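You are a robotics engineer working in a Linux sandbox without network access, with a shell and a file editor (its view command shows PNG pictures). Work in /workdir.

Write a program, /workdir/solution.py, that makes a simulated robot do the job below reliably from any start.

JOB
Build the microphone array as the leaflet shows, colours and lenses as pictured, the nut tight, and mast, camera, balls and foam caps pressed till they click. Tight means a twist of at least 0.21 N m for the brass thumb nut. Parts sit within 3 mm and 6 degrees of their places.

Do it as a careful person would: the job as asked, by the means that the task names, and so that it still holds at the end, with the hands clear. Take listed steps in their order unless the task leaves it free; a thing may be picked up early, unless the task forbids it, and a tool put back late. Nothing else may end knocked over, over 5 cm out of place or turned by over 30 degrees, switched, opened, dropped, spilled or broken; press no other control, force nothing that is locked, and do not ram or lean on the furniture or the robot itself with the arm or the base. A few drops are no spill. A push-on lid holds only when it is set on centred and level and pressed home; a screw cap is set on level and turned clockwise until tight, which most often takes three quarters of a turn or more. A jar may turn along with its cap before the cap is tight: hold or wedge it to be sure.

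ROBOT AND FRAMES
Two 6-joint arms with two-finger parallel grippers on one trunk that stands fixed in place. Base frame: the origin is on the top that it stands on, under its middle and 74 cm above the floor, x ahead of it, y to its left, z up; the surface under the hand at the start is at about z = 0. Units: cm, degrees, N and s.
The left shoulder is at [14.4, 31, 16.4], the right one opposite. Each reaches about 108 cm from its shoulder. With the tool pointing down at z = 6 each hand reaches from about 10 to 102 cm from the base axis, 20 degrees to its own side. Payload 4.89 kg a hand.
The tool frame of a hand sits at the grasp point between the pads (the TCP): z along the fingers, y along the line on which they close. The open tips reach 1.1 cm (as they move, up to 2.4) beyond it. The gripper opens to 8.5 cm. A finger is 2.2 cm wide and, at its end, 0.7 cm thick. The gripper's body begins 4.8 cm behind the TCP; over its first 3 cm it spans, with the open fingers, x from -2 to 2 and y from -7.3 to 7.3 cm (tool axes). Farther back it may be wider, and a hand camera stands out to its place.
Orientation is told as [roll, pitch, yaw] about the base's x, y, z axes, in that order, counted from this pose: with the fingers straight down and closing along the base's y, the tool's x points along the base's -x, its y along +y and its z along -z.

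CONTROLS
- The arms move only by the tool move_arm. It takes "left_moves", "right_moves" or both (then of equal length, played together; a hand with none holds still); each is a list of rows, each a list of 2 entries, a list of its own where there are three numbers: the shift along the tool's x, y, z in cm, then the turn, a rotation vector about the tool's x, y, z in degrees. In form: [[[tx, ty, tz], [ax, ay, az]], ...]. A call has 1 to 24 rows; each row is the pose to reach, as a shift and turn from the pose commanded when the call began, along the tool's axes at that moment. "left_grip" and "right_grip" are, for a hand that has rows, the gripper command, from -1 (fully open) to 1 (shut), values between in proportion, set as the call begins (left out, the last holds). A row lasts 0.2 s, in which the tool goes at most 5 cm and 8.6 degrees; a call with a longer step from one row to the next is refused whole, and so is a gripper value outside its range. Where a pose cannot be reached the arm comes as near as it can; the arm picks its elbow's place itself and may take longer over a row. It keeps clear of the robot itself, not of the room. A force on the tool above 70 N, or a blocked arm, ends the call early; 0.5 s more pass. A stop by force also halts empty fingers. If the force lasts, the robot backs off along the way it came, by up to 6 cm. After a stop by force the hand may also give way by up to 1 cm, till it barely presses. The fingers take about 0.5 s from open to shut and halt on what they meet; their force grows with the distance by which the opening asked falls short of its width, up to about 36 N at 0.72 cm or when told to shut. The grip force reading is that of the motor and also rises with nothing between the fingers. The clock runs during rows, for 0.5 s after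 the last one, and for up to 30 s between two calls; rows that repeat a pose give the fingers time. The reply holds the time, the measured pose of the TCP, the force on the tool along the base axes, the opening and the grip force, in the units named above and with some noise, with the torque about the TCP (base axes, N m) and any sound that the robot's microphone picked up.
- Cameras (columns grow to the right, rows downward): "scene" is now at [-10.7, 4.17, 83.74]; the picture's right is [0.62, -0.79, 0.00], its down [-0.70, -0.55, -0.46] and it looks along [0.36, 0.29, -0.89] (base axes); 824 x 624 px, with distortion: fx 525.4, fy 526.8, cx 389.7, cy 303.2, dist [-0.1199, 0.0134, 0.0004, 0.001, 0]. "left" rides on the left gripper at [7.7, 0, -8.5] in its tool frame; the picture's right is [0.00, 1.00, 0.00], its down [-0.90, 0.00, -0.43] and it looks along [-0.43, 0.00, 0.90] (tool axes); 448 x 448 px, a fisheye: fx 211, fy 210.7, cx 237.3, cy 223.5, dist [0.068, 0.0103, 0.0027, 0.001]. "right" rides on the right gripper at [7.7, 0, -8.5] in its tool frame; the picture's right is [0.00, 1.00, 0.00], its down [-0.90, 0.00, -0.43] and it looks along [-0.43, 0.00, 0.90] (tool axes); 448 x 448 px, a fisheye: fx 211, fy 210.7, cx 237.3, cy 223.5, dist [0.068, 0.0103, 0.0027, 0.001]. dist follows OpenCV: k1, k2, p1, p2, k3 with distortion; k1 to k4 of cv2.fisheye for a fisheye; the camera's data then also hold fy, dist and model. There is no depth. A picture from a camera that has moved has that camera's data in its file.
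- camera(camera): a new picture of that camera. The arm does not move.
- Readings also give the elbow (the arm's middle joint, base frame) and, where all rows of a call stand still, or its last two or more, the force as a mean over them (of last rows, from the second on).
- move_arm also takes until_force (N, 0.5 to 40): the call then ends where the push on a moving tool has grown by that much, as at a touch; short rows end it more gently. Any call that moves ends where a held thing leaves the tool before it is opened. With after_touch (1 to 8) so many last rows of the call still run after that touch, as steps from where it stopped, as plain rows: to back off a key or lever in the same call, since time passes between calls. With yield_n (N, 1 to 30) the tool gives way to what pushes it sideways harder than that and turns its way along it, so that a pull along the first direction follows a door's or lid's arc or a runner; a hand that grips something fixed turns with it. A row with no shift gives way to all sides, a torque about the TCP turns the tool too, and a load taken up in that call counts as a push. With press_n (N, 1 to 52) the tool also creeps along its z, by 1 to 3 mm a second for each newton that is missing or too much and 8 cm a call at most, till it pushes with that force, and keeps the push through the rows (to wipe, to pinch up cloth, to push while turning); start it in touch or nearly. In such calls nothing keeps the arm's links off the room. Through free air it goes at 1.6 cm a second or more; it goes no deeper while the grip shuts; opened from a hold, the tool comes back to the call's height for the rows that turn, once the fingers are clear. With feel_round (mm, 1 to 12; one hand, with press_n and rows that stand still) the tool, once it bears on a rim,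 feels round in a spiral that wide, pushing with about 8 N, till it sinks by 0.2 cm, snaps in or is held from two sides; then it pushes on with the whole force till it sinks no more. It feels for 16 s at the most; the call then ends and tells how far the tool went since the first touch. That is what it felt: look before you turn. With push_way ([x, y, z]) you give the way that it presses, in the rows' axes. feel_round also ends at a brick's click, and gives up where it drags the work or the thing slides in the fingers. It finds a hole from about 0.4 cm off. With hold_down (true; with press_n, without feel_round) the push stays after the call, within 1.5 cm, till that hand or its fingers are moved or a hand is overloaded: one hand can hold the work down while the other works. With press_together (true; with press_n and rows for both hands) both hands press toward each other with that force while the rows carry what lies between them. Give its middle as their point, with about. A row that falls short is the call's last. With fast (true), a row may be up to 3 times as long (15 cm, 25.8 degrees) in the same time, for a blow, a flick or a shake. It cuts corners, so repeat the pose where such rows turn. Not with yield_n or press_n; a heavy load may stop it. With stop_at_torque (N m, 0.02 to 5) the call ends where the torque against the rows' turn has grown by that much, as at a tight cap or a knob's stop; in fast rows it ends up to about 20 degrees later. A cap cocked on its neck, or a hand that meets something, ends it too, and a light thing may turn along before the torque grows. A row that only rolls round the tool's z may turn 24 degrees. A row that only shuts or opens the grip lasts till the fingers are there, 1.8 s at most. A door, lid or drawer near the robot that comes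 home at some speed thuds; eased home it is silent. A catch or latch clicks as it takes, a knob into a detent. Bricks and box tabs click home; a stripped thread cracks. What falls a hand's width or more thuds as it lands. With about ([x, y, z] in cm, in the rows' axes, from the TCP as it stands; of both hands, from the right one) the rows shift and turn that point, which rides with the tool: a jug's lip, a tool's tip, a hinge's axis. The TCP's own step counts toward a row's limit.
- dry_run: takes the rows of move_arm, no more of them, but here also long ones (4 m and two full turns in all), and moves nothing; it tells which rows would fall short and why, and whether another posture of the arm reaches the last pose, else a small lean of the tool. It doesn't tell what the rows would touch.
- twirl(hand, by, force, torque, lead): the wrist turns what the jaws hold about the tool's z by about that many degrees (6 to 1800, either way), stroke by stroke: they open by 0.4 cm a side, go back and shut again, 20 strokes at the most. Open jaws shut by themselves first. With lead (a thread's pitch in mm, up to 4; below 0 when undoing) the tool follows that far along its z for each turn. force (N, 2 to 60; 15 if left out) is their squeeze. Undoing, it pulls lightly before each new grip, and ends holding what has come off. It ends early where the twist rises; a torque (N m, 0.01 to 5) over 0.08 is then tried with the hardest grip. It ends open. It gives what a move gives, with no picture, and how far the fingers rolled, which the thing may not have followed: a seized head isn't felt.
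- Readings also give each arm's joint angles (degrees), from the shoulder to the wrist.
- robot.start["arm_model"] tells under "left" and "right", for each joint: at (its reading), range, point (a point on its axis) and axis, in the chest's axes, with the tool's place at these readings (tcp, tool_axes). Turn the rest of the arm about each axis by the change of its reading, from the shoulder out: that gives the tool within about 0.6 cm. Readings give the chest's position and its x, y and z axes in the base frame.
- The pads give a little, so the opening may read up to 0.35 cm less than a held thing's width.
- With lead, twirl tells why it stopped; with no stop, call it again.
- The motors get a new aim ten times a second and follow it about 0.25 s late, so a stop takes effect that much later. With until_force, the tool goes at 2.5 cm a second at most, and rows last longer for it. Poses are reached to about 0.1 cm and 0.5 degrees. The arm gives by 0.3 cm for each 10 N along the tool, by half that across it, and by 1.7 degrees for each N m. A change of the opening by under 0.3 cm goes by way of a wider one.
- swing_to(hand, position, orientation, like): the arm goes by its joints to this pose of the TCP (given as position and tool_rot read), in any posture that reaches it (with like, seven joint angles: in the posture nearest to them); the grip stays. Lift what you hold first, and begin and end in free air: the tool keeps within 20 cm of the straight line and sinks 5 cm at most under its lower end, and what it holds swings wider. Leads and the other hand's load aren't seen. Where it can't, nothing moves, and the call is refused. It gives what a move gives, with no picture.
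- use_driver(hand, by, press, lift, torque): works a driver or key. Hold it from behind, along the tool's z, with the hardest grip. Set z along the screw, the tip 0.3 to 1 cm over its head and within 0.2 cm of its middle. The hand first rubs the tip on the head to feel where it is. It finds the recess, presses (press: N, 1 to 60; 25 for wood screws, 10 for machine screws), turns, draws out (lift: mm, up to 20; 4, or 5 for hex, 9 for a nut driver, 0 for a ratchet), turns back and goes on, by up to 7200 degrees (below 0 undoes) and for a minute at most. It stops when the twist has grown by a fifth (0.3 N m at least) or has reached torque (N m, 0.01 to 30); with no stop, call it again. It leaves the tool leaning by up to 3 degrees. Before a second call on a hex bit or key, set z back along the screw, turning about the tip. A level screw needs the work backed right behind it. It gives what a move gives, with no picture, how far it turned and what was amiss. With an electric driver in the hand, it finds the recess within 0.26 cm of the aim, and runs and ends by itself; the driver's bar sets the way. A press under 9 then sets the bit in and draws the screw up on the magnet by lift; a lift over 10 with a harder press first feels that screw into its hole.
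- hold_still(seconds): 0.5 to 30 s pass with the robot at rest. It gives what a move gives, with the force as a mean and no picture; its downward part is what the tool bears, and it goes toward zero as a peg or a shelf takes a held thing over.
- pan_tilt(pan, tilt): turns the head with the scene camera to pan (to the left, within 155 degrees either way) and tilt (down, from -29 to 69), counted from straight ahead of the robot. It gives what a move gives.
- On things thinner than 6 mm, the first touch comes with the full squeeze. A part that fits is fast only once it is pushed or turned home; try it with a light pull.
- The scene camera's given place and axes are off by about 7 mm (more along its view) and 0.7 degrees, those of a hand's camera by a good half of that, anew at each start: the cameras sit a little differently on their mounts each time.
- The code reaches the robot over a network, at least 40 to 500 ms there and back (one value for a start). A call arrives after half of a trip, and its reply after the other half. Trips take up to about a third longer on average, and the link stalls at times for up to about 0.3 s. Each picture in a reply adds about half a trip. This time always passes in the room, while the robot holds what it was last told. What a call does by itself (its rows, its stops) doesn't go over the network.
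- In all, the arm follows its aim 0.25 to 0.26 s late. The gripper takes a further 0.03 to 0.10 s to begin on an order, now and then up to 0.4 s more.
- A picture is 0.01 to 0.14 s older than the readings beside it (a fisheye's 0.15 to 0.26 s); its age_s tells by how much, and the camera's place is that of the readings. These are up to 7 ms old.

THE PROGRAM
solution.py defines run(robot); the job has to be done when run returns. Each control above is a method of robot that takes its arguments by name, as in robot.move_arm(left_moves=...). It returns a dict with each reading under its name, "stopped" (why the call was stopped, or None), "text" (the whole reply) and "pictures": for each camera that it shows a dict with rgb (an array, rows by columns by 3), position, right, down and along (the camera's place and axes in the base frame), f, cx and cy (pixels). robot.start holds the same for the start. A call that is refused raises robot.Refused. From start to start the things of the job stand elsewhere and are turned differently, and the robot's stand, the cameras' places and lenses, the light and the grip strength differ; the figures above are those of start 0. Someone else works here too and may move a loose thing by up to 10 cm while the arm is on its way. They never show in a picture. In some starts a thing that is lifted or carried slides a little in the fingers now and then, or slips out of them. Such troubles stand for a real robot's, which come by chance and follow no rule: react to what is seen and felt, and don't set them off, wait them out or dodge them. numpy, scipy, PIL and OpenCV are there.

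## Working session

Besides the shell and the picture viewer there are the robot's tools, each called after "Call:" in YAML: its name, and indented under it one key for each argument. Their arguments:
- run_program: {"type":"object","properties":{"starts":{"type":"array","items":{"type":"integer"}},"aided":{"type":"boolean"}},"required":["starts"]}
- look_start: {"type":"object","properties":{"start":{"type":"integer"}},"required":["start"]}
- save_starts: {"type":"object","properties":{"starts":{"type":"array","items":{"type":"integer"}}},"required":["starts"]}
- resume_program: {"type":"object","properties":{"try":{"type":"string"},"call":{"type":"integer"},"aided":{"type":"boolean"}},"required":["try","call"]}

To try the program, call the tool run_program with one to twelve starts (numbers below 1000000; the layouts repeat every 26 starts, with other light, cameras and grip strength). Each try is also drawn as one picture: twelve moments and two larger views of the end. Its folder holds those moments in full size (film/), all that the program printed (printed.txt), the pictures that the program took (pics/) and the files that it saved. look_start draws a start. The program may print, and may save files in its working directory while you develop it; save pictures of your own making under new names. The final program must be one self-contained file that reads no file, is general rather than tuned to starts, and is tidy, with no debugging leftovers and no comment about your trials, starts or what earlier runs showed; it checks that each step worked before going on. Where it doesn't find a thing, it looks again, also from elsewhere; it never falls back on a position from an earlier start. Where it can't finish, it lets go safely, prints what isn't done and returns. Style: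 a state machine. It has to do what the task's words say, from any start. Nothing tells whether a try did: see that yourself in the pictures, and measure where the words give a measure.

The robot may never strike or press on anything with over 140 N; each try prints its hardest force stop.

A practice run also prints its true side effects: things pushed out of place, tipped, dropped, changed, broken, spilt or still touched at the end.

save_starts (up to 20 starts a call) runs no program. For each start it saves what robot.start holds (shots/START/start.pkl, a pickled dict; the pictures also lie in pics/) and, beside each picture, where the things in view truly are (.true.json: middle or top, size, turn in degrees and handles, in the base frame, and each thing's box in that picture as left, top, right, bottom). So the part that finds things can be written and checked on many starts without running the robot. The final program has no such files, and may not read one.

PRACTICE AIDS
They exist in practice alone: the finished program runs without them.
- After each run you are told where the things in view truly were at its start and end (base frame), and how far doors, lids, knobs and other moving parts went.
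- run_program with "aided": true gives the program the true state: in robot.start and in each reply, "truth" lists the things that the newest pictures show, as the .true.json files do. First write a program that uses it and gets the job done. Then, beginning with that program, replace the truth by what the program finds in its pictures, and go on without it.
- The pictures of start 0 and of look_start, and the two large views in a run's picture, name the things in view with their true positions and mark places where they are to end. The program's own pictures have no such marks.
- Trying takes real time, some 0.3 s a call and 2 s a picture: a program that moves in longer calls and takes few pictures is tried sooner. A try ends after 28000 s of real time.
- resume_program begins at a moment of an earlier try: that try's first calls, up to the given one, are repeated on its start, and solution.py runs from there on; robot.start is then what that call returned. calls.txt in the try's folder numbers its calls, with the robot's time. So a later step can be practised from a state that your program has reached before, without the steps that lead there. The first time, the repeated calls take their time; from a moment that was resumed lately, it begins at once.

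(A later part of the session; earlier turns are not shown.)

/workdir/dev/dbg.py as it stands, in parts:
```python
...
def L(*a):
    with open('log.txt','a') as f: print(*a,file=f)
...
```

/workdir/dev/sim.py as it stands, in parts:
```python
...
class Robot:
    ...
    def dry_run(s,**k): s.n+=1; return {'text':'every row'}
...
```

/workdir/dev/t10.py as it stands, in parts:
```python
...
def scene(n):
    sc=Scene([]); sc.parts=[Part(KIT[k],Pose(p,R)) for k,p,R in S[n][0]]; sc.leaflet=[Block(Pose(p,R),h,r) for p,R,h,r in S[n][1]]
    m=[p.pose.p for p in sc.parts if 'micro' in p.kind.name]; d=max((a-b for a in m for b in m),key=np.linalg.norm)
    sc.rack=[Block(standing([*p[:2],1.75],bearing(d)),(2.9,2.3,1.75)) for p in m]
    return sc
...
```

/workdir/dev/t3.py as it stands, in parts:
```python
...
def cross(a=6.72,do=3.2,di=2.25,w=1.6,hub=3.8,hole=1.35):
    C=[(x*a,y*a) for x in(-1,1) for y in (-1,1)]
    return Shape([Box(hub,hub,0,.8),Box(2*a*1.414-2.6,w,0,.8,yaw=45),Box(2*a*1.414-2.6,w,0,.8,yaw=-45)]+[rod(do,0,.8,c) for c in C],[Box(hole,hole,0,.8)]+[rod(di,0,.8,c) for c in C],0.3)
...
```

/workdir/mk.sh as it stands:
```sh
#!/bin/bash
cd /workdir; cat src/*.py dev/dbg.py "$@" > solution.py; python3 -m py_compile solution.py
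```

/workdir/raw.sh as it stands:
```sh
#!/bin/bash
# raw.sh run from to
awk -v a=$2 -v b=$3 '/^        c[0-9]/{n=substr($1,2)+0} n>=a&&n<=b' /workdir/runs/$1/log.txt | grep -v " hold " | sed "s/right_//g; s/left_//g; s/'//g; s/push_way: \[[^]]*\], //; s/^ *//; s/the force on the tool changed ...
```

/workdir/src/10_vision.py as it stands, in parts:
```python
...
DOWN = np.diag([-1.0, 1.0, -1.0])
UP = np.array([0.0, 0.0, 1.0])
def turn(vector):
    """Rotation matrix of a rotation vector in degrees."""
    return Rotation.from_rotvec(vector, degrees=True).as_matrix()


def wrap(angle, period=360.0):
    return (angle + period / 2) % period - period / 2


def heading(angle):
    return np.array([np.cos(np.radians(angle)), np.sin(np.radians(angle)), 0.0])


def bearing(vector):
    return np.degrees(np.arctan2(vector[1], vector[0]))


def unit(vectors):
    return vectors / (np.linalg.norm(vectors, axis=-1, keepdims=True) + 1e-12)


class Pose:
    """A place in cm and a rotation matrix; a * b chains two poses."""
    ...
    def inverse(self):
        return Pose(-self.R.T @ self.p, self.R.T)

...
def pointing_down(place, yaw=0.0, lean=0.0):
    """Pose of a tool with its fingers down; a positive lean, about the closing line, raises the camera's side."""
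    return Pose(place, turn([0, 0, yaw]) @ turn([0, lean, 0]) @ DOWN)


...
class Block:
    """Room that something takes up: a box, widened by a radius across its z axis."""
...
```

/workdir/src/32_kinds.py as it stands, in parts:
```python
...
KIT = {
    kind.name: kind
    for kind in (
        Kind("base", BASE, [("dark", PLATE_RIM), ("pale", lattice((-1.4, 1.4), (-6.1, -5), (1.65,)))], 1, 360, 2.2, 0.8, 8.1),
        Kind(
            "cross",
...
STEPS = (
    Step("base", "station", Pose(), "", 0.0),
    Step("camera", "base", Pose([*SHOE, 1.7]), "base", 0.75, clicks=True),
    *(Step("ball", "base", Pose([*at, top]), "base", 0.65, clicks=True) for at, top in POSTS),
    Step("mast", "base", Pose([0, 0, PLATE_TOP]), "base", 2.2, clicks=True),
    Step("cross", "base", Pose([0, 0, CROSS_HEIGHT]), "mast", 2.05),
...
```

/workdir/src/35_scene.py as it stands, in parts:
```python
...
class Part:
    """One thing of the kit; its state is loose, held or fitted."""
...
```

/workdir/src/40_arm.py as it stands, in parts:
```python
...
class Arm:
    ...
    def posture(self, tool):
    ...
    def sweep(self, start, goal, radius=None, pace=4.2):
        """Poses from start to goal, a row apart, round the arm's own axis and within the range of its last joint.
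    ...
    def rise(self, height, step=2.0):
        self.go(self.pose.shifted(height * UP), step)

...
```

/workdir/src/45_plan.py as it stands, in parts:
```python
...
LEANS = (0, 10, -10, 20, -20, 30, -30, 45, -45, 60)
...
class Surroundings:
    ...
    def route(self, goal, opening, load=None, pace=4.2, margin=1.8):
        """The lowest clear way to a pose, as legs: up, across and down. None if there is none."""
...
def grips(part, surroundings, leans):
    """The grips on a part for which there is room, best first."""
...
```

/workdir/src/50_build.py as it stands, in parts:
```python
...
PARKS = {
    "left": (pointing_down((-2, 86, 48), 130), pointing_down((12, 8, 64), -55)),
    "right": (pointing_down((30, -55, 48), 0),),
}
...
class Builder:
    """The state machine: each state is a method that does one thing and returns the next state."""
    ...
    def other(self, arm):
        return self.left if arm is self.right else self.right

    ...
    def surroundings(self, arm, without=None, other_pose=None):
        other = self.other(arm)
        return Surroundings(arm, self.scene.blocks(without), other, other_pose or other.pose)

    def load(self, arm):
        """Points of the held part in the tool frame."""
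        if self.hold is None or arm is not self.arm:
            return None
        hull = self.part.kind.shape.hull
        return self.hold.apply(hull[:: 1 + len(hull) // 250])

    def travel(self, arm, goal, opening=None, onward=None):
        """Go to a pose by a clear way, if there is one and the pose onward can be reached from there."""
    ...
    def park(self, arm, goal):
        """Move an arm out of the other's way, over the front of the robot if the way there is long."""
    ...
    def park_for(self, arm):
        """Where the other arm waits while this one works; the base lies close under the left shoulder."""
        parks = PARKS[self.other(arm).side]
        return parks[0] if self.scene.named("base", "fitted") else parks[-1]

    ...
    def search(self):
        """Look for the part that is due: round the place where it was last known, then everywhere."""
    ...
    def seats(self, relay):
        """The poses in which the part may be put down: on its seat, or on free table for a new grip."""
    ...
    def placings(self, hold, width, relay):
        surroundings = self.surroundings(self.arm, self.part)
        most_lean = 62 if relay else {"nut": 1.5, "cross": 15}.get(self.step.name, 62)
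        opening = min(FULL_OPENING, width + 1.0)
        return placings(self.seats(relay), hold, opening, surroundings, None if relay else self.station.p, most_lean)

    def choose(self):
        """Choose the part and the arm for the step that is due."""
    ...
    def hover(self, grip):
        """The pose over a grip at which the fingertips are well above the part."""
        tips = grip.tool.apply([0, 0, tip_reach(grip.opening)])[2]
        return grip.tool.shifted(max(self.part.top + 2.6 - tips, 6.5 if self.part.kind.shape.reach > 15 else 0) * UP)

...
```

```bash
cd /workdir && ./raw.sh 033_start30 127 150 200 | grep -v "^c.*move" | head -20; cat > dev/snap.py <<'E'
from dev.sim import *
def snap(run,call):
    f=open(glob.glob(f'runs/{run}*/snaps.pkl')[0],'rb')
    while True:
        s=pickle.load(f)
        if s['call']==call: break
    r=Robot(); b=r.b=Builder(r); sc=b.scene
    ub=lambda bs:[Block(Pose(p,R),h,r) for p,R,h,r in bs]
    sc.parts=[Part(KIT[k],Pose(p,R),st) for k,p,R,st in s['parts']]; sc.leaflet=ub(s['leaflet']); sc.rack=ub(s['rack']); sc.aside=ub(s['aside']); sc.free_table=s['free']
    b.station=Pose(*s['station']); b.steps=list(STEPS[len(STEPS)-s['steps']:]); b.arm=getattr(b,s['arm'])
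    sc.review=lambda *a,**k:None
    o=b.other(b.arm); r.P[o.side]=b.park_for(b.arm); r.P[b.arm.side]=pointing_down(b.station.p+[0,0,22],-90); b.left.readings.update(r.rep())
    return b
E
cat > dev/t33.py <<'E'
from dev.snap import *
b=snap('033_start34',285); b.choose(); arm,part=b.arm,b.part
su=b.surroundings(arm,part); found=grips(part,su,LEANS)
for g in found:
    h=g.tool.inverse()*part.pose
    print(g.tool.p,round(g.tool.yaw),round(g.tool.tilt),'%.2f'%g.cost,[len(b.placings(h,g.width,r)) for r in (False,True)],len(b.seats(True)),su.route(b.hover(g),g.opening) is not None)
E
OMP_NUM_THREADS=1 python3 -m dev.t33; grep -A60 "SNAP 608" runs/033_start42/log.txt | cut -c1-150 | sed -n 31,46p
```

```text
search [base] right t190.4 c127 w552 p43
view 27 tb [-0.04 -0.18  0.07] yaw -89.0 tilt 0
view 28 tb [-0.04 -0.18  0.07] yaw -89.0 tilt 0
view 29 tb [-0.04 -0.18  0.07] yaw -89.0 tilt 0
cpu 32.8
SNAP 140
choose [base] right t245.3 c140 w1192 p76
approach [base] right t245.3 c140 w1192 p76
grip [23.38 35.62  2.67] y1.6 t180.0 cost 0.21 open 8.5 relay False part [23.31 38.07  0.  ] y-88.4 t0.0
sight [base] right t253.5 c144 w1198 p76
view 30 tb [-0.01 -0.17  0.07] yaw -89.0 tilt 0
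fit BASE (0, 1, 5) sup 0.74 n633 change [0.02 0.01 0.   0.   0.   0.01]
take [base] right t254.9 c146 w1201 p77
view 31 tb [-0.03 -0.19  0.07] yaw -89.0 tilt 0
fit BASE (0,) sup 0.46 n488 change [0.06 0.   0.   0.   0.   0.  ]
lift [base] right t263.8 c150 w1211 p77
[21.45 59.73  2.57] 9 160 2.88 [0, 0] 0 True
[20.82 60.19  2.57] 99 160 2.90 [0, 0] 0 True
[21.7  59.77  2.58] 9 150 3.07 [0, 0] 0 True
[20.78 60.44  2.58] 99 150 3.08 [0, 0] 0 True
[21.45 59.73  2.57] -171 160 3.18 [0, 0] 0 True
[21.7  59.77  2.58] -171 150 3.37 [0, 0] 0 True
[22.03 59.82  2.46] 9 135 3.85 [0, 0] 0 True
[20.73 60.77  2.46] 99 135 3.91 [0, 0] 0 True
[22.03 59.82  2.46] -171 135 4.46 [0, 0] 0 True
[20.69 61.03  2.19] 99 120 5.16 [0, 0] 0 True
[22.29 59.86  2.19] 9 120 6.36 [0, 0] 0 True
        dry (row 24: the arm would meet the robot's body; short by 7.3 cm and 0.0 degrees; no clear posture reaches the last pose from here)
        dry (row 24: the arm would meet the robot's body; short by 7.3 cm and 0.0 degrees; another posture of the arm reaches the last pose)
        dry (row 24: the arm would meet the robot's body; short by 6.5 cm and 0.0 degrees; another posture of the arm reaches the last pose)
        dry (row 21: the arm would meet the robot's body; short by 5.7 cm and 1.0 degrees; no clear posture reaches the last pose from here)
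        dry (row 24: the arm would meet the robot's body; short by 6.4 cm and 0.0 degrees; another posture of the arm reaches the last pose)
        dry (row 24: the arm would meet the robot's body; short by 7.4 cm and 0.0 degrees; no clear posture reaches the last pose from here)
        dry (row 24: the arm would meet the other arm; short by 17.2 cm and 0.0 degrees; no clear posture reaches the last pose from here)
        dry (row 24: the arm would meet the other arm; short by 17.5 cm and 0.0 degrees; no clear posture reaches the last pose from here)
        dry (row 24: the arm would meet the robot's body; short by 6.4 cm and 0.0 degrees; no clear posture reaches the last pose from here; i
        dry (row 21: the arm would meet the robot's body; short by 7.2 cm and 8.0 degrees; no clear posture reaches the last pose from here)
        dry (row 20: the arm would meet the robot's body; short by 2.7 cm and 3.0 degrees; no clear posture reaches the last pose from here)
        dry (row 24: the arm would meet the other arm; short by 15.2 cm and 0.0 degrees; no clear posture reaches the last pose from here)
        dry (row 24: the arm would meet the other arm; short by 13.6 cm and 0.0 degrees; no clear posture reaches the last pose from here)
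   !!! Trouble('there is no way to take the cap')
recover [cap] right t1234.8 c648 w2619 p146
        c649 move {'right_moves': 1} t1252.0 [53.1, -12.27, 21.1] [0.2, 0.1, -0.4] F [-0.1, 0.4, 0.5] w 3.88 0.1 M [0.03, 0.02, 0.02] 
```

```bash
cd /workdir && cat > dev/probe1.py <<'E'
def run(robot):
    import re
    b=Builder(robot); l,r=b.left,b.right
    b.scene.leaflet=[Block(Pose([52, 40, 14]), (22, 35, 14))]
    l.rise(max(0,36-l.pose.p[2])); r.rise(max(0,36-r.pose.p[2]))
    b.park(l,PARKS['left'][0]); b.travel(r,pointing_down((24,12,30),0),3.9)
    for ang in (-77,-45):
        out=heading(ang); ax=np.cross(UP,out)
        L('bearing',ang)
        for lean in (0,10,20,30,45,60,75):
            row=[]
            for roll in range(0,360,45):
                R=turn(ax*lean)@turn([0,0,ang+roll])@DOWN
                P=lambda rad,z:Pose(np.r_[l.shoulder[:2],z]+rad*out,R)
                if not r.posture(P(11,1.6)).possible: row.append('   x  '); continue
                path=[*r.sweep(r.pose,P(22,24))][::2]+[P(22,24),P(22,2.6),P(16,2.6),P(5,2.6)]
                rows,twist=[],np.zeros(3)
                for pose in path:
                    shift,short=np.array(r.row(pose)); twist=min((short,short-360*unit(short)),key=lambda w:np.linalg.norm(w-twist)); rows.append([shift.tolist(),twist.tolist()])
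                t=robot.dry_run(right_moves=rows)['text']
                m=re.search(r'row (\d+): (.*?); short by ([\d.]+)',t)
                row.append('%s%5.1f'%('B' if 'body' in m[2] else 'O' if 'other' in m[2] else '?',float(m[3])+5)+('' if int(m[1])==len(rows) else '(r%d)'%(int(m[1])-len(rows))) if m else 'ok')
            L(lean,row)
    L(t)
E
./mk.sh dev/probe1.py
```

```text
(no output)
```

Call:
run_program:
  starts: [42]

```text
start 42: the program crashed; ended at 27 s after 118 calls; force stops 0; side effects: none; picture: runs/034_start42/film.png
truly, at the start (base frame, cm): array base middle [25.7, 42.0, 3.4], turned -96.0 degrees; white cross middle [26.7, 60.1, 0.4], turned 0.0 degrees; rubber mount middle [24.8, 28.0, 0.9], turned -91.0 degrees; red pencil microphone middle [32.5, 17.5, 3.7], turned -85.0 degrees; rubber mount middle [13.6, 21.1, 0.9], turned -51.0 degrees; yellow pencil microphone middle [31.7, 27.8, 3.7], turned -85.0 degrees; rubber mount middle [26.0, 22.9, 0.9], turned -88.0 degrees; green pencil microphone middle [33.0, 12.3, 3.7], turned -85.0 degrees; rubber mount middle [24.9, 6.4, 0.9], turned -71.0 degrees; blue pencil microphone middle [32.1, 22.7, 3.7], turned -85.0 degrees; square mast middle [11.8, 73.0, 5.3], turned -95.0 degrees; brass thumb nut middle [37.9, 73.8, 0.8], turned -98.0 degrees; stereo camera middle [29.3, 73.2, 1.7], turned -63.0 degrees; round foam cap middle [20.1, 26.1, 1.9], turned -96.0 degrees; round foam cap middle [8.4, 31.9, 1.9], turned -75.0 degrees; round foam cap middle [21.7, 13.6, 1.9], turned -117.0 degrees
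truly, at the end (base frame, cm): array base middle [25.7, 42.0, 3.4], turned -96.0 degrees; white cross middle [26.7, 60.1, 0.4], turned 0.0 degrees; rubber mount middle [24.8, 28.0, 0.9], turned -91.0 degrees; red pencil microphone middle [32.5, 17.5, 3.7], turned -85.0 degrees; rubber mount middle [13.6, 21.1, 0.9], turned -51.0 degrees; yellow pencil microphone middle [31.7, 27.8, 3.7], turned -85.0 degrees; rubber mount middle [26.0, 22.9, 0.9], turned -88.0 degrees; green pencil microphone middle [33.0, 12.3, 3.7], turned -85.0 degrees; rubber mount middle [24.9, 6.4, 0.9], turned -71.0 degrees; blue pencil microphone middle [32.1, 22.7, 3.7], turned -85.0 degrees; square mast middle [11.8, 73.0, 5.3], turned -95.0 degrees; brass thumb nut middle [37.9, 73.8, 0.8], turned -98.0 degrees; stereo camera middle [29.3, 73.2, 1.7], turned -63.0 degrees; round foam cap middle [20.1, 26.1, 1.9], turned -96.0 degrees; round foam cap middle [8.4, 31.9, 1.9], turned -75.0 degrees; round foam cap middle [21.7, 13.6, 1.9], turned -117.0 degrees
Traceback (most recent call last):
  File "solution.py", line 1980, in run
    t=robot.dry_run(right_moves=rows)['text']
      ~~~~~~~~~~~~~^^^^^^^^^^^^^^^^^^
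Refused: the rows must be a list of 1 to 24 entries
```

```bash
cd /workdir && grep -v "^        c" runs/034_start42/log.txt | cut -c1-400
```

```text
bearing -77
0 ['O  6.5(r-1)', 'B 15.0', 'B 15.8', 'B 14.5', 'O 13.4', 'B 14.9', 'B 15.7', 'B 14.5']
10 ['O 15.8', 'B 14.1', 'B 14.7', 'B 13.6', 'O 11.3', 'B 13.9', 'B 14.6', 'B 13.6']
20 ['O 13.5', 'B 13.2', 'B 13.9', 'B 12.8', 'B 10.9', 'B 13.3', 'B 13.9', 'B 12.8']
30 ['O 11.5', 'B 12.8', 'B 13.1', 'B 12.3', 'B 10.8', 'B 12.8', 'B 13.1', 'B 12.1']
45 ['B 10.8', 'B 13.1', 'B 12.9', 'B 12.4', 'B 10.8', 'B 12.9', 'B 13.1', 'B 12.2']
60 ['B 11.1', 'B 12.9', 'B 13.1', 'B 12.4', 'B 11.2', 'B 13.1', 'B 13.1', 'B 12.4']
75 ['B 12.4', 'B 12.7', 'B 12.6', 'B 12.1', 'B 12.3', 'B 12.8', 'B 12.6', 'B  5.7(r-11)']
bearing -45
0 ['O  7.0(r-1)', 'B 13.9', 'B  5.5(r-1)', 'B 14.7', 'O 13.9', 'B 13.7', 'B  5.4(r-1)', 'O 15.6']
10 ['O  5.4(r-1)', 'B 13.4', 'B 15.4', 'B 13.9', 'O 11.8', 'B 13.1', 'B 15.3', 'O 13.9']
20 ['O 14.3', 'B 13.0', 'B 14.4', 'B 13.4', 'B 11.2', 'B 12.6', 'B 14.4', 'B 13.4']
30 ['O 12.2', 'B 13.0', 'B 13.8', 'B 13.4', 'B 11.2', 'B 12.6', 'B 13.9', 'B 13.4']
45 ['B 11.3', 'B 13.5', 'B 14.0', 'B 13.7', 'B 11.3', 'B 13.4', 'B 13.9', 'B 13.5']
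60 ['B 11.7', 'B 13.5', 'B 13.9', 'B 13.7', 'B 11.5', 'B 13.5', 'B 13.6', 'B 13.8']
```

```bash
cd /workdir && cat > dev/t33.py <<'E'
from dev.snap import *
b=snap('033_start42',608); b.choose(); arm,part=b.arm,b.part
su=b.surroundings(arm,part); found=grips(part,su,LEANS)
print(part.pose.p,len(found))
for g in found:
    h=g.tool.inverse()*part.pose; d=g.tool.p-b.left.shoulder
    print('r %.1f z %.1f'%(np.hypot(*d[:2]),g.tool.p[2]),'roll',round(wrap(g.tool.yaw-bearing(d))),'lean',round(180-g.tool.tilt),'%.2f'%g.cost,g.opening,[len(b.placings(h,g.width,r)) for r in (False,True)])
E
OMP_NUM_THREADS=1 python3 -m dev.t33
```

```text
[ 8.36 31.99  0.  ] 40
r 10.6 z 3.2 roll -178 lean 10 1.23 4.4 [23, 26]
r 10.6 z 3.2 roll 167 lean 10 1.30 4.4 [23, 30]
r 10.6 z 3.2 roll -164 lean 10 1.40 4.4 [23, 30]
r 10.5 z 3.2 roll 152 lean 10 1.90 4.4 [23, 26]
r 10.8 z 3.1 roll -178 lean 20 2.04 4.4 [23, 24]
r 10.8 z 3.1 roll 167 lean 20 2.12 4.4 [23, 29]
r 10.8 z 3.1 roll -164 lean 20 2.24 4.4 [23, 29]
r 10.5 z 3.2 roll -149 lean 10 2.27 4.4 [23, 26]
r 10.8 z 3.1 roll 153 lean 20 2.71 4.4 [23, 24]
r 11.1 z 3.0 roll -178 lean 30 2.87 4.4 [23, 24]
r 11.1 z 3.0 roll 168 lean 30 2.96 4.4 [23, 24]
r 11.0 z 3.0 roll -164 lean 30 3.08 4.4 [23, 24]
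r 10.8 z 3.1 roll -150 lean 20 3.13 4.4 [23, 24]
r 11.0 z 3.0 roll 154 lean 30 3.58 4.4 [23, 24]
r 10.5 z 3.2 roll 138 lean 10 3.74 3.7 [23, 30]
r 11.0 z 3.0 roll -150 lean 30 4.00 4.4 [23, 24]
r 11.4 z 2.7 roll 15 lean 45 4.06 4.4 [14, 16]
r 11.4 z 2.7 roll -178 lean 45 4.11 4.4 [12, 15]
r 11.4 z 2.7 roll 168 lean 45 4.18 4.4 [12, 13]
r 10.7 z 3.1 roll 139 lean 20 4.26 3.7 [23, 29]
r 11.4 z 2.7 roll -165 lean 45 4.30 4.4 [12, 13]
r 11.4 z 2.7 roll 2 lean 45 4.56 4.4 [14, 17]
r 10.5 z 3.2 roll -134 lean 10 4.64 3.7 [23, 30]
r 11.3 z 2.7 roll 154 lean 45 4.72 4.4 [12, 15]
r 10.7 z 3.1 roll -135 lean 20 4.78 3.7 [23, 29]
r 11.3 z 2.7 roll 29 lean 45 4.80 4.4 [14, 17]
r 11.3 z 2.7 roll -151 lean 45 5.09 4.4 [12, 15]
r 10.9 z 3.0 roll 140 lean 30 5.21 3.7 [23, 24]
r 11.6 z 2.4 roll 15 lean 60 5.35 4.4 [9, 15]
r 11.4 z 2.7 roll -12 lean 45 5.42 4.4 [14, 16]
r 11.7 z 2.4 roll 2 lean 60 6.06 4.4 [9, 16]
r 11.5 z 2.4 roll 28 lean 60 6.21 4.4 [9, 16]
r 11.1 z 2.7 roll 141 lean 45 6.23 3.7 [12, 13]
r 11.1 z 2.7 roll 43 lean 45 6.39 3.7 [14, 16]
r 11.1 z 2.7 roll -137 lean 45 6.69 3.7 [12, 13]
r 11.6 z 2.4 roll -12 lean 60 6.76 4.4 [9, 15]
r 11.1 z 2.7 roll -39 lean 45 7.66 3.7 [14, 16]
r 11.3 z 2.4 roll -39 lean 60 8.71 4.4 [9, 15]
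r 10.9 z 3.0 roll -40 lean 30 9.83 3.7 [23, 27]
r 11.3 z 2.4 roll 42 lean 60 12.99 3.7 [9, 15]
```

```bash
cd /workdir && cat > dev/probe1.py <<'E'
def run(robot):
    import re
    b=Builder(robot); l,r=b.left,b.right
    b.scene.leaflet=[Block(Pose([52, 40, 14]), (22, 35, 14))]
    l.rise(max(0,36-l.pose.p[2])); r.rise(max(0,36-r.pose.p[2]))
    b.park(l,PARKS['left'][0]); b.travel(r,pointing_down((24,12,30),100),3.9)
    def probe(path):
        path=[*r.sweep(r.pose,path[0])][::4]+path
        rows,twist=[],np.zeros(3)
        for pose in path:
            shift,short=np.array(r.row(pose)); twist=min((short,short-360*unit(short)),key=lambda w:np.linalg.norm(w-twist)); rows.append([shift.tolist(),twist.tolist()])
        t=robot.dry_run(right_moves=rows)['text']
        m=re.search(r'row (\d+): (.*?); short by ([\d.]+)',t)
        return ('B' if 'body' in m[2] else 'O' if 'other' in m[2] else '?',float(m[3]),int(m[1])-len(rows)) if m else ('ok',0,0)
    for w in (3.9,):
      for ang in (-77,-100,-45,0):
        out=heading(ang); ax=np.cross(UP,out)
        L('bearing',ang,'w',w)
        for lean,roll in ((20,180),(30,180),(45,180),(45,0),(60,0)):
            R=turn(ax*lean)@turn([0,0,ang+roll])@DOWN
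            P=lambda rad,z:Pose(np.r_[l.shoulder[:2],z]+rad*out,R)
            if not r.posture(P(11,1.6)).possible: continue
            a=[probe([P(22,24),P(22,z),P(16,z),P(5,z)]) for z in (2.6,4,6,8,10,13,18)]
            c=[probe([P(22,24),P(rad,22),P(rad,2.6)]) for rad in (11,11.5,12,12.5,13)]
            L(lean,roll,' '.join('%s%.1f%s'%(k,d+5,'(%d)'%n if n else '') for k,d,n in a),' | ',' '.join('%s%.1f%s'%(k,d+2.6,'(%d)'%n if n else '') for k,d,n in c))
E
./mk.sh dev/probe1.py
```

```text
(no output)
```

Call:
run_program:
  starts: [42]
  aided: true

```text
start 42: the program ran to its end; ended at 39 s after 211 calls; force stops 0; side effects: none; picture: runs/035_start42/film.png
truly, at the start (base frame, cm): array base middle [25.7, 42.0, 3.4], turned -96.0 degrees; white cross middle [26.7, 60.1, 0.4], turned 0.0 degrees; rubber mount middle [24.8, 28.0, 0.9], turned -91.0 degrees; red pencil microphone middle [32.5, 17.5, 3.7], turned -85.0 degrees; rubber mount middle [13.6, 21.1, 0.9], turned -51.0 degrees; yellow pencil microphone middle [31.7, 27.8, 3.7], turned -85.0 degrees; rubber mount middle [26.0, 22.9, 0.9], turned -88.0 degrees; green pencil microphone middle [33.0, 12.3, 3.7], turned -85.0 degrees; rubber mount middle [24.9, 6.4, 0.9], turned -71.0 degrees; blue pencil microphone middle [32.1, 22.7, 3.7], turned -85.0 degrees; square mast middle [11.8, 73.0, 5.3], turned -95.0 degrees; brass thumb nut middle [37.9, 73.8, 0.8], turned -98.0 degrees; stereo camera middle [29.3, 73.2, 1.7], turned -63.0 degrees; round foam cap middle [20.1, 26.1, 1.9], turned -96.0 degrees; round foam cap middle [8.4, 31.9, 1.9], turned -75.0 degrees; round foam cap middle [21.7, 13.6, 1.9], turned -117.0 degrees
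truly, at the end (base frame, cm): array base middle [25.7, 42.0, 3.4], turned -96.0 degrees; white cross middle [26.7, 60.1, 0.4], turned 0.0 degrees; rubber mount middle [24.8, 28.0, 0.9], turned -91.0 degrees; red pencil microphone middle [32.5, 17.5, 3.7], turned -85.0 degrees; rubber mount middle [13.6, 21.1, 0.9], turned -51.0 degrees; yellow pencil microphone middle [31.7, 27.8, 3.7], turned -85.0 degrees; rubber mount middle [26.0, 22.9, 0.9], turned -88.0 degrees; green pencil microphone middle [33.0, 12.3, 3.7], turned -85.0 degrees; rubber mount middle [24.9, 6.4, 0.9], turned -71.0 degrees; blue pencil microphone middle [32.1, 22.7, 3.7], turned -85.0 degrees; square mast middle [11.8, 73.0, 5.3], turned -95.0 degrees; brass thumb nut middle [37.9, 73.8, 0.8], turned -98.0 degrees; stereo camera middle [29.3, 73.2, 1.7], turned -63.0 degrees; round foam cap middle [20.1, 26.1, 1.9], turned -96.0 degrees; round foam cap middle [8.4, 31.9, 1.9], turned -75.0 degrees; round foam cap middle [21.7, 13.6, 1.9], turned -117.0 degrees
```

```bash
cd /workdir && grep -v "^        c" runs/035_start42/log.txt | cut -c1-400
```

```text
bearing -77 w 3.9
20 180 B11.0 B11.4 B11.9 B11.9 B10.2 O9.0 O9.7  |  B9.7 B9.6 ok2.6 ok2.6 ok2.6
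30 180 B11.0 B11.7 B12.2 B12.2 B10.3 O9.3 O10.0  |  B9.7 B9.4 B9.1 ok2.6 ok2.6
45 180 B11.1 B12.4 B12.6 B12.6 B10.6 O9.9 O10.3  |  B9.7 B9.3 B8.8 ok2.6 ok2.6
45 0 B10.9 B12.2 B12.3 B12.3 B10.1 O9.7 O10.4  |  B9.5 B9.1 B8.5 ok2.6 ok2.6
60 0 B11.3 B12.6 B12.6 B12.3 O8.6 O10.0 O10.4  |  B10.0 B9.3 B8.5 ok2.6 ok2.6
bearing -100 w 3.9
20 180 B23.2(-2) B21.7(-2) B19.8(-2) B17.7(-2) B15.8(-2) B12.8(-2) B7.8(-2)  |  B9.8 B9.7 B8.6 ok2.6 ok2.6
30 180 B26.4(-2) B25.0(-2) B23.0(-2) B21.0(-2) B19.0(-2) B16.0(-2) B11.0(-2)  |  B13.7(-1) B13.2(-1) B12.7(-1) B12.2(-1) B11.7(-1)
45 180 B5.9(-3) B5.9(-3) B5.9(-3) B5.9(-3) B5.9(-3) B5.9(-3) B5.9(-3)  |  B3.5(-2) B3.5(-2) B3.5(-2) B3.5(-2) B3.5(-2)
bearing -45 w 3.9
20 180 B11.3 B11.8 B12.1 O12.1 O11.1 O9.9 O10.9  |  O10.0 B9.5 B9.2 ok2.6 ok2.6
30 180 B11.3 B11.9 B12.4 B12.4 B10.5 O9.7 O11.2  |  O20.6 B9.4 B9.1 ok2.6 ok2.6
45 180 B11.2 B12.7 B12.7 B12.7 O8.5 O10.1 O11.6  |  O21.3 B9.4 B9.0 B8.5 ok2.6
45 0 B11.2 B12.4 B12.6 B12.6 B10.7 O10.0 O11.3  |  O20.8 B9.1 B8.7 B8.2 ok2.6
60 0 B11.4 B12.8 B12.8 B12.4 O9.0 O10.6 O11.4  |  O20.8 B9.5 B8.7 B7.9 ok2.6
bearing 0 w 3.9
20 180 ?7.3(-3) ?7.3(-3) ?7.3(-3) ?7.3(-3) ?7.3(-3) ?7.3(-3) ?7.3(-3)  |  ?4.9(-2) ?4.9(-2) ?4.9(-2) ?4.9(-2) ?4.9(-2)
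30 180 ?7.9(-4) ?7.9(-4) ?7.9(-4) ?7.9(-4) ?7.9(-4) ?7.9(-4) ?7.9(-4)  |  ?5.5(-3) ?5.5(-3) ?5.5(-3) ?5.5(-3) ?5.5(-3)
45 180 ?8.4(-3) ?8.4(-3) ?8.4(-3) ?8.4(-3) ?8.4(-3) ?8.4(-3) ?8.4(-3)  |  ?6.0(-2) ?6.0(-2) ?6.0(-2) ?6.0(-2) ?6.0(-2)
45 0 ?7.0(-5) ?7.0(-5) ?7.0(-5) ?7.0(-5) ?7.0(-5) ?7.0(-5) ?7.0(-5)  |  ?4.6(-4) ?4.6(-4) ?4.6(-4) ?4.6(-4) ?4.6(-4)
```

```bash
cd /workdir && for s in 30 33 34 39 40 42 43 45; do echo "== $s"; ./lg.sh 033_start$s 400 60 | grep -o "^#[0-9]* \[[a-z ]*\]\||a v[0-9]*TB[^t]*t[0-9.]*\||a [^|]*|a\|lean[0-9]*\|RELAY\|tw[0-9]*the" | tr '\n' ' ' | sed 's/#[0-9]* \[[a-z ]*\] \(#\|$\)/\1/g; s/#[0-9]* \[[a-z ]*\] \(#\|$\)/\1/g'; echo; done; python3 - <<'E'
import pickle,numpy as np
S=pickle.load(open('/workdir/dev/scenes.pkl','rb'))
for n,s in enumerate(S):
    d=sorted((round(float(np.hypot(p[0]-6,p[1]-42)),1),k) for k,p,R in s[0]); c=[x for x in d if x[1]=='cross']
    print(n,d[:2],c,end=' ;\n' if n%2 else ' ; ')
E
```

```text
== 30
#198 [ball] #273 [mast] lean10 #300 [cross] lean10 #326 [nut] tw11the #429 [mount] #496 [green microphone] |a v87TB[0.05, -0.25, -0.07]t0 #543 [cap] |a v95TB[-0.0, -0.27, 0.07]t1 
== 33
#150 [camera] |a v31TB[0.12, -0.06, -0.81]t1 .53(d0.48 r0.0) .56 |a #265 [mast] #294 [cross] lean20 RELAY #332 [cross] lean20 RELAY #386 [nut] tw11the #421 [mount] |a v68TB[0.09, -0.07, 0.21]t2 #476 [mount] |a v76TB[-0.05, -0.02, 0.31]t1 #583 [green microphone] #630 [cap] |a v100TB[0.05, -0.25, -0.02]t1 #657 [cap] |a v104TB[-0.01, 0.23, 0.02]t1 #685 [cap] |a v108TB[0.05, -0.05, -0.26]t4 .45 .73 |a 
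== 34
#143 [camera] |a v31TB[0.11, -0.0, -0.71]t2 .40(d0.44 r0.0) .57 |a #256 [mast] #321 [cross] #369 [cross] 
== 39
#195 [ball] #295 [cross] lean10 #318 [nut] tw11the #430 [mount] #529 [blue microphone] #580 [cap] |a v99TB[0.01, -0.01, 0.09]t3 
== 40
#205 [ball] #277 [cross] lean20 RELAY #310 [cross] lean10 #336 [nut] tw21the #416 [mount] |a v71TB[0.21, -0.12, -0.0]t0 #521 [green microphone] #593 [cap] |a v99TB[-0.01, 0.04, 0.21]t1 #652 [cap] lean10 
== 42
#205 [ball] #279 [cross] lean10 #303 [nut] tw11the #410 [mount] #512 [blue microphone] #608 [cap] #753 [cap] 
== 43
#147 [camera] |a v31TB[0.21, -0.01, 0.04]t0 #230 [ball] lean10 #283 [cross] lean10 #309 [nut] tw25the #414 [mount] #514 [blue microphone] #564 [cap] |a v95TB[0.22, -0.09, 0.05]t0 #609 [cap] lean20 |a v103TB[-0.09, -0.26, 0.06]t1 
== 45
#202 [ball] #300 [nut] lean20 RELAY #387 [nut] |a v58TB[0.03, 0.21, 0.05]t0 tw11the #494 [mount] #544 [yellow microphone] lean10 #647 [cap] 
0 [(13.8, 'cap'), (18.5, 'base')] [(27.5, 'cross')] ; 1 [(16.9, 'base'), (17.8, 'cap')] [(28.9, 'cross')] ;
2 [(12.2, 'mount'), (14.0, 'cap')] [(25.4, 'cross')] ; 3 [(16.8, 'base'), (17.2, 'mount')] [(29.1, 'cross')] ;
4 [(14.7, 'cap'), (17.8, 'base')] [(25.9, 'cross')] ; 5 [(15.2, 'mount'), (20.7, 'cap')] [(23.6, 'cross')] ;
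6 [(11.7, 'cap'), (14.5, 'mount')] [(26.2, 'cross')] ; 7 [(18.7, 'base'), (20.8, 'cap')] [(23.2, 'cross')] ;
8 [(11.1, 'cap'), (18.3, 'base')] [(23.0, 'cross')] ; 9 [(16.3, 'mount'), (18.6, 'mast')] [(28.2, 'cross')] ;
10 [(15.8, 'base'), (21.9, 'cap')] [(29.2, 'cross')] ; 11 [(17.1, 'base'), (17.9, 'cross')] [(17.9, 'cross')] ;
12 [(15.7, 'cap'), (16.4, 'base')] [(27.6, 'cross')] ; 13 [(16.1, 'base'), (18.9, 'cap')] [(26.7, 'cross')] ;
14 [(11.8, 'cap'), (21.9, 'base')] [(22.6, 'cross')] ; 15 [(12.3, 'cap'), (22.4, 'cap')] [(28.1, 'cross')] ;
16 [(10.2, 'cap'), (19.6, 'base')] [(27.4, 'cross')] ; 17 [(11.5, 'cap'), (17.2, 'base')] [(26.9, 'cross')] ;
18 [(11.4, 'cap'), (23.8, 'base')] [(24.8, 'cross')] ; 19 [(18.5, 'base'), (19.9, 'cap')] [(29.9, 'cross')] ;
20 [(15.8, 'cap'), (20.2, 'base')] [(25.8, 'cross')] ; 21 [(15.3, 'cap'), (21.5, 'base')] [(30.1, 'cross')] ;
22 [(13.3, 'cap'), (15.0, 'cap')] [(26.8, 'cross')] ; 23 [(11.4, 'cap'), (17.7, 'base')] [(22.5, 'cross')] ;
24 [(19.3, 'base'), (20.3, 'cap')] [(27.5, 'cross')] ; 25 [(11.6, 'cap'), (16.0, 'mount')] [(27.1, 'cross')] ;
```

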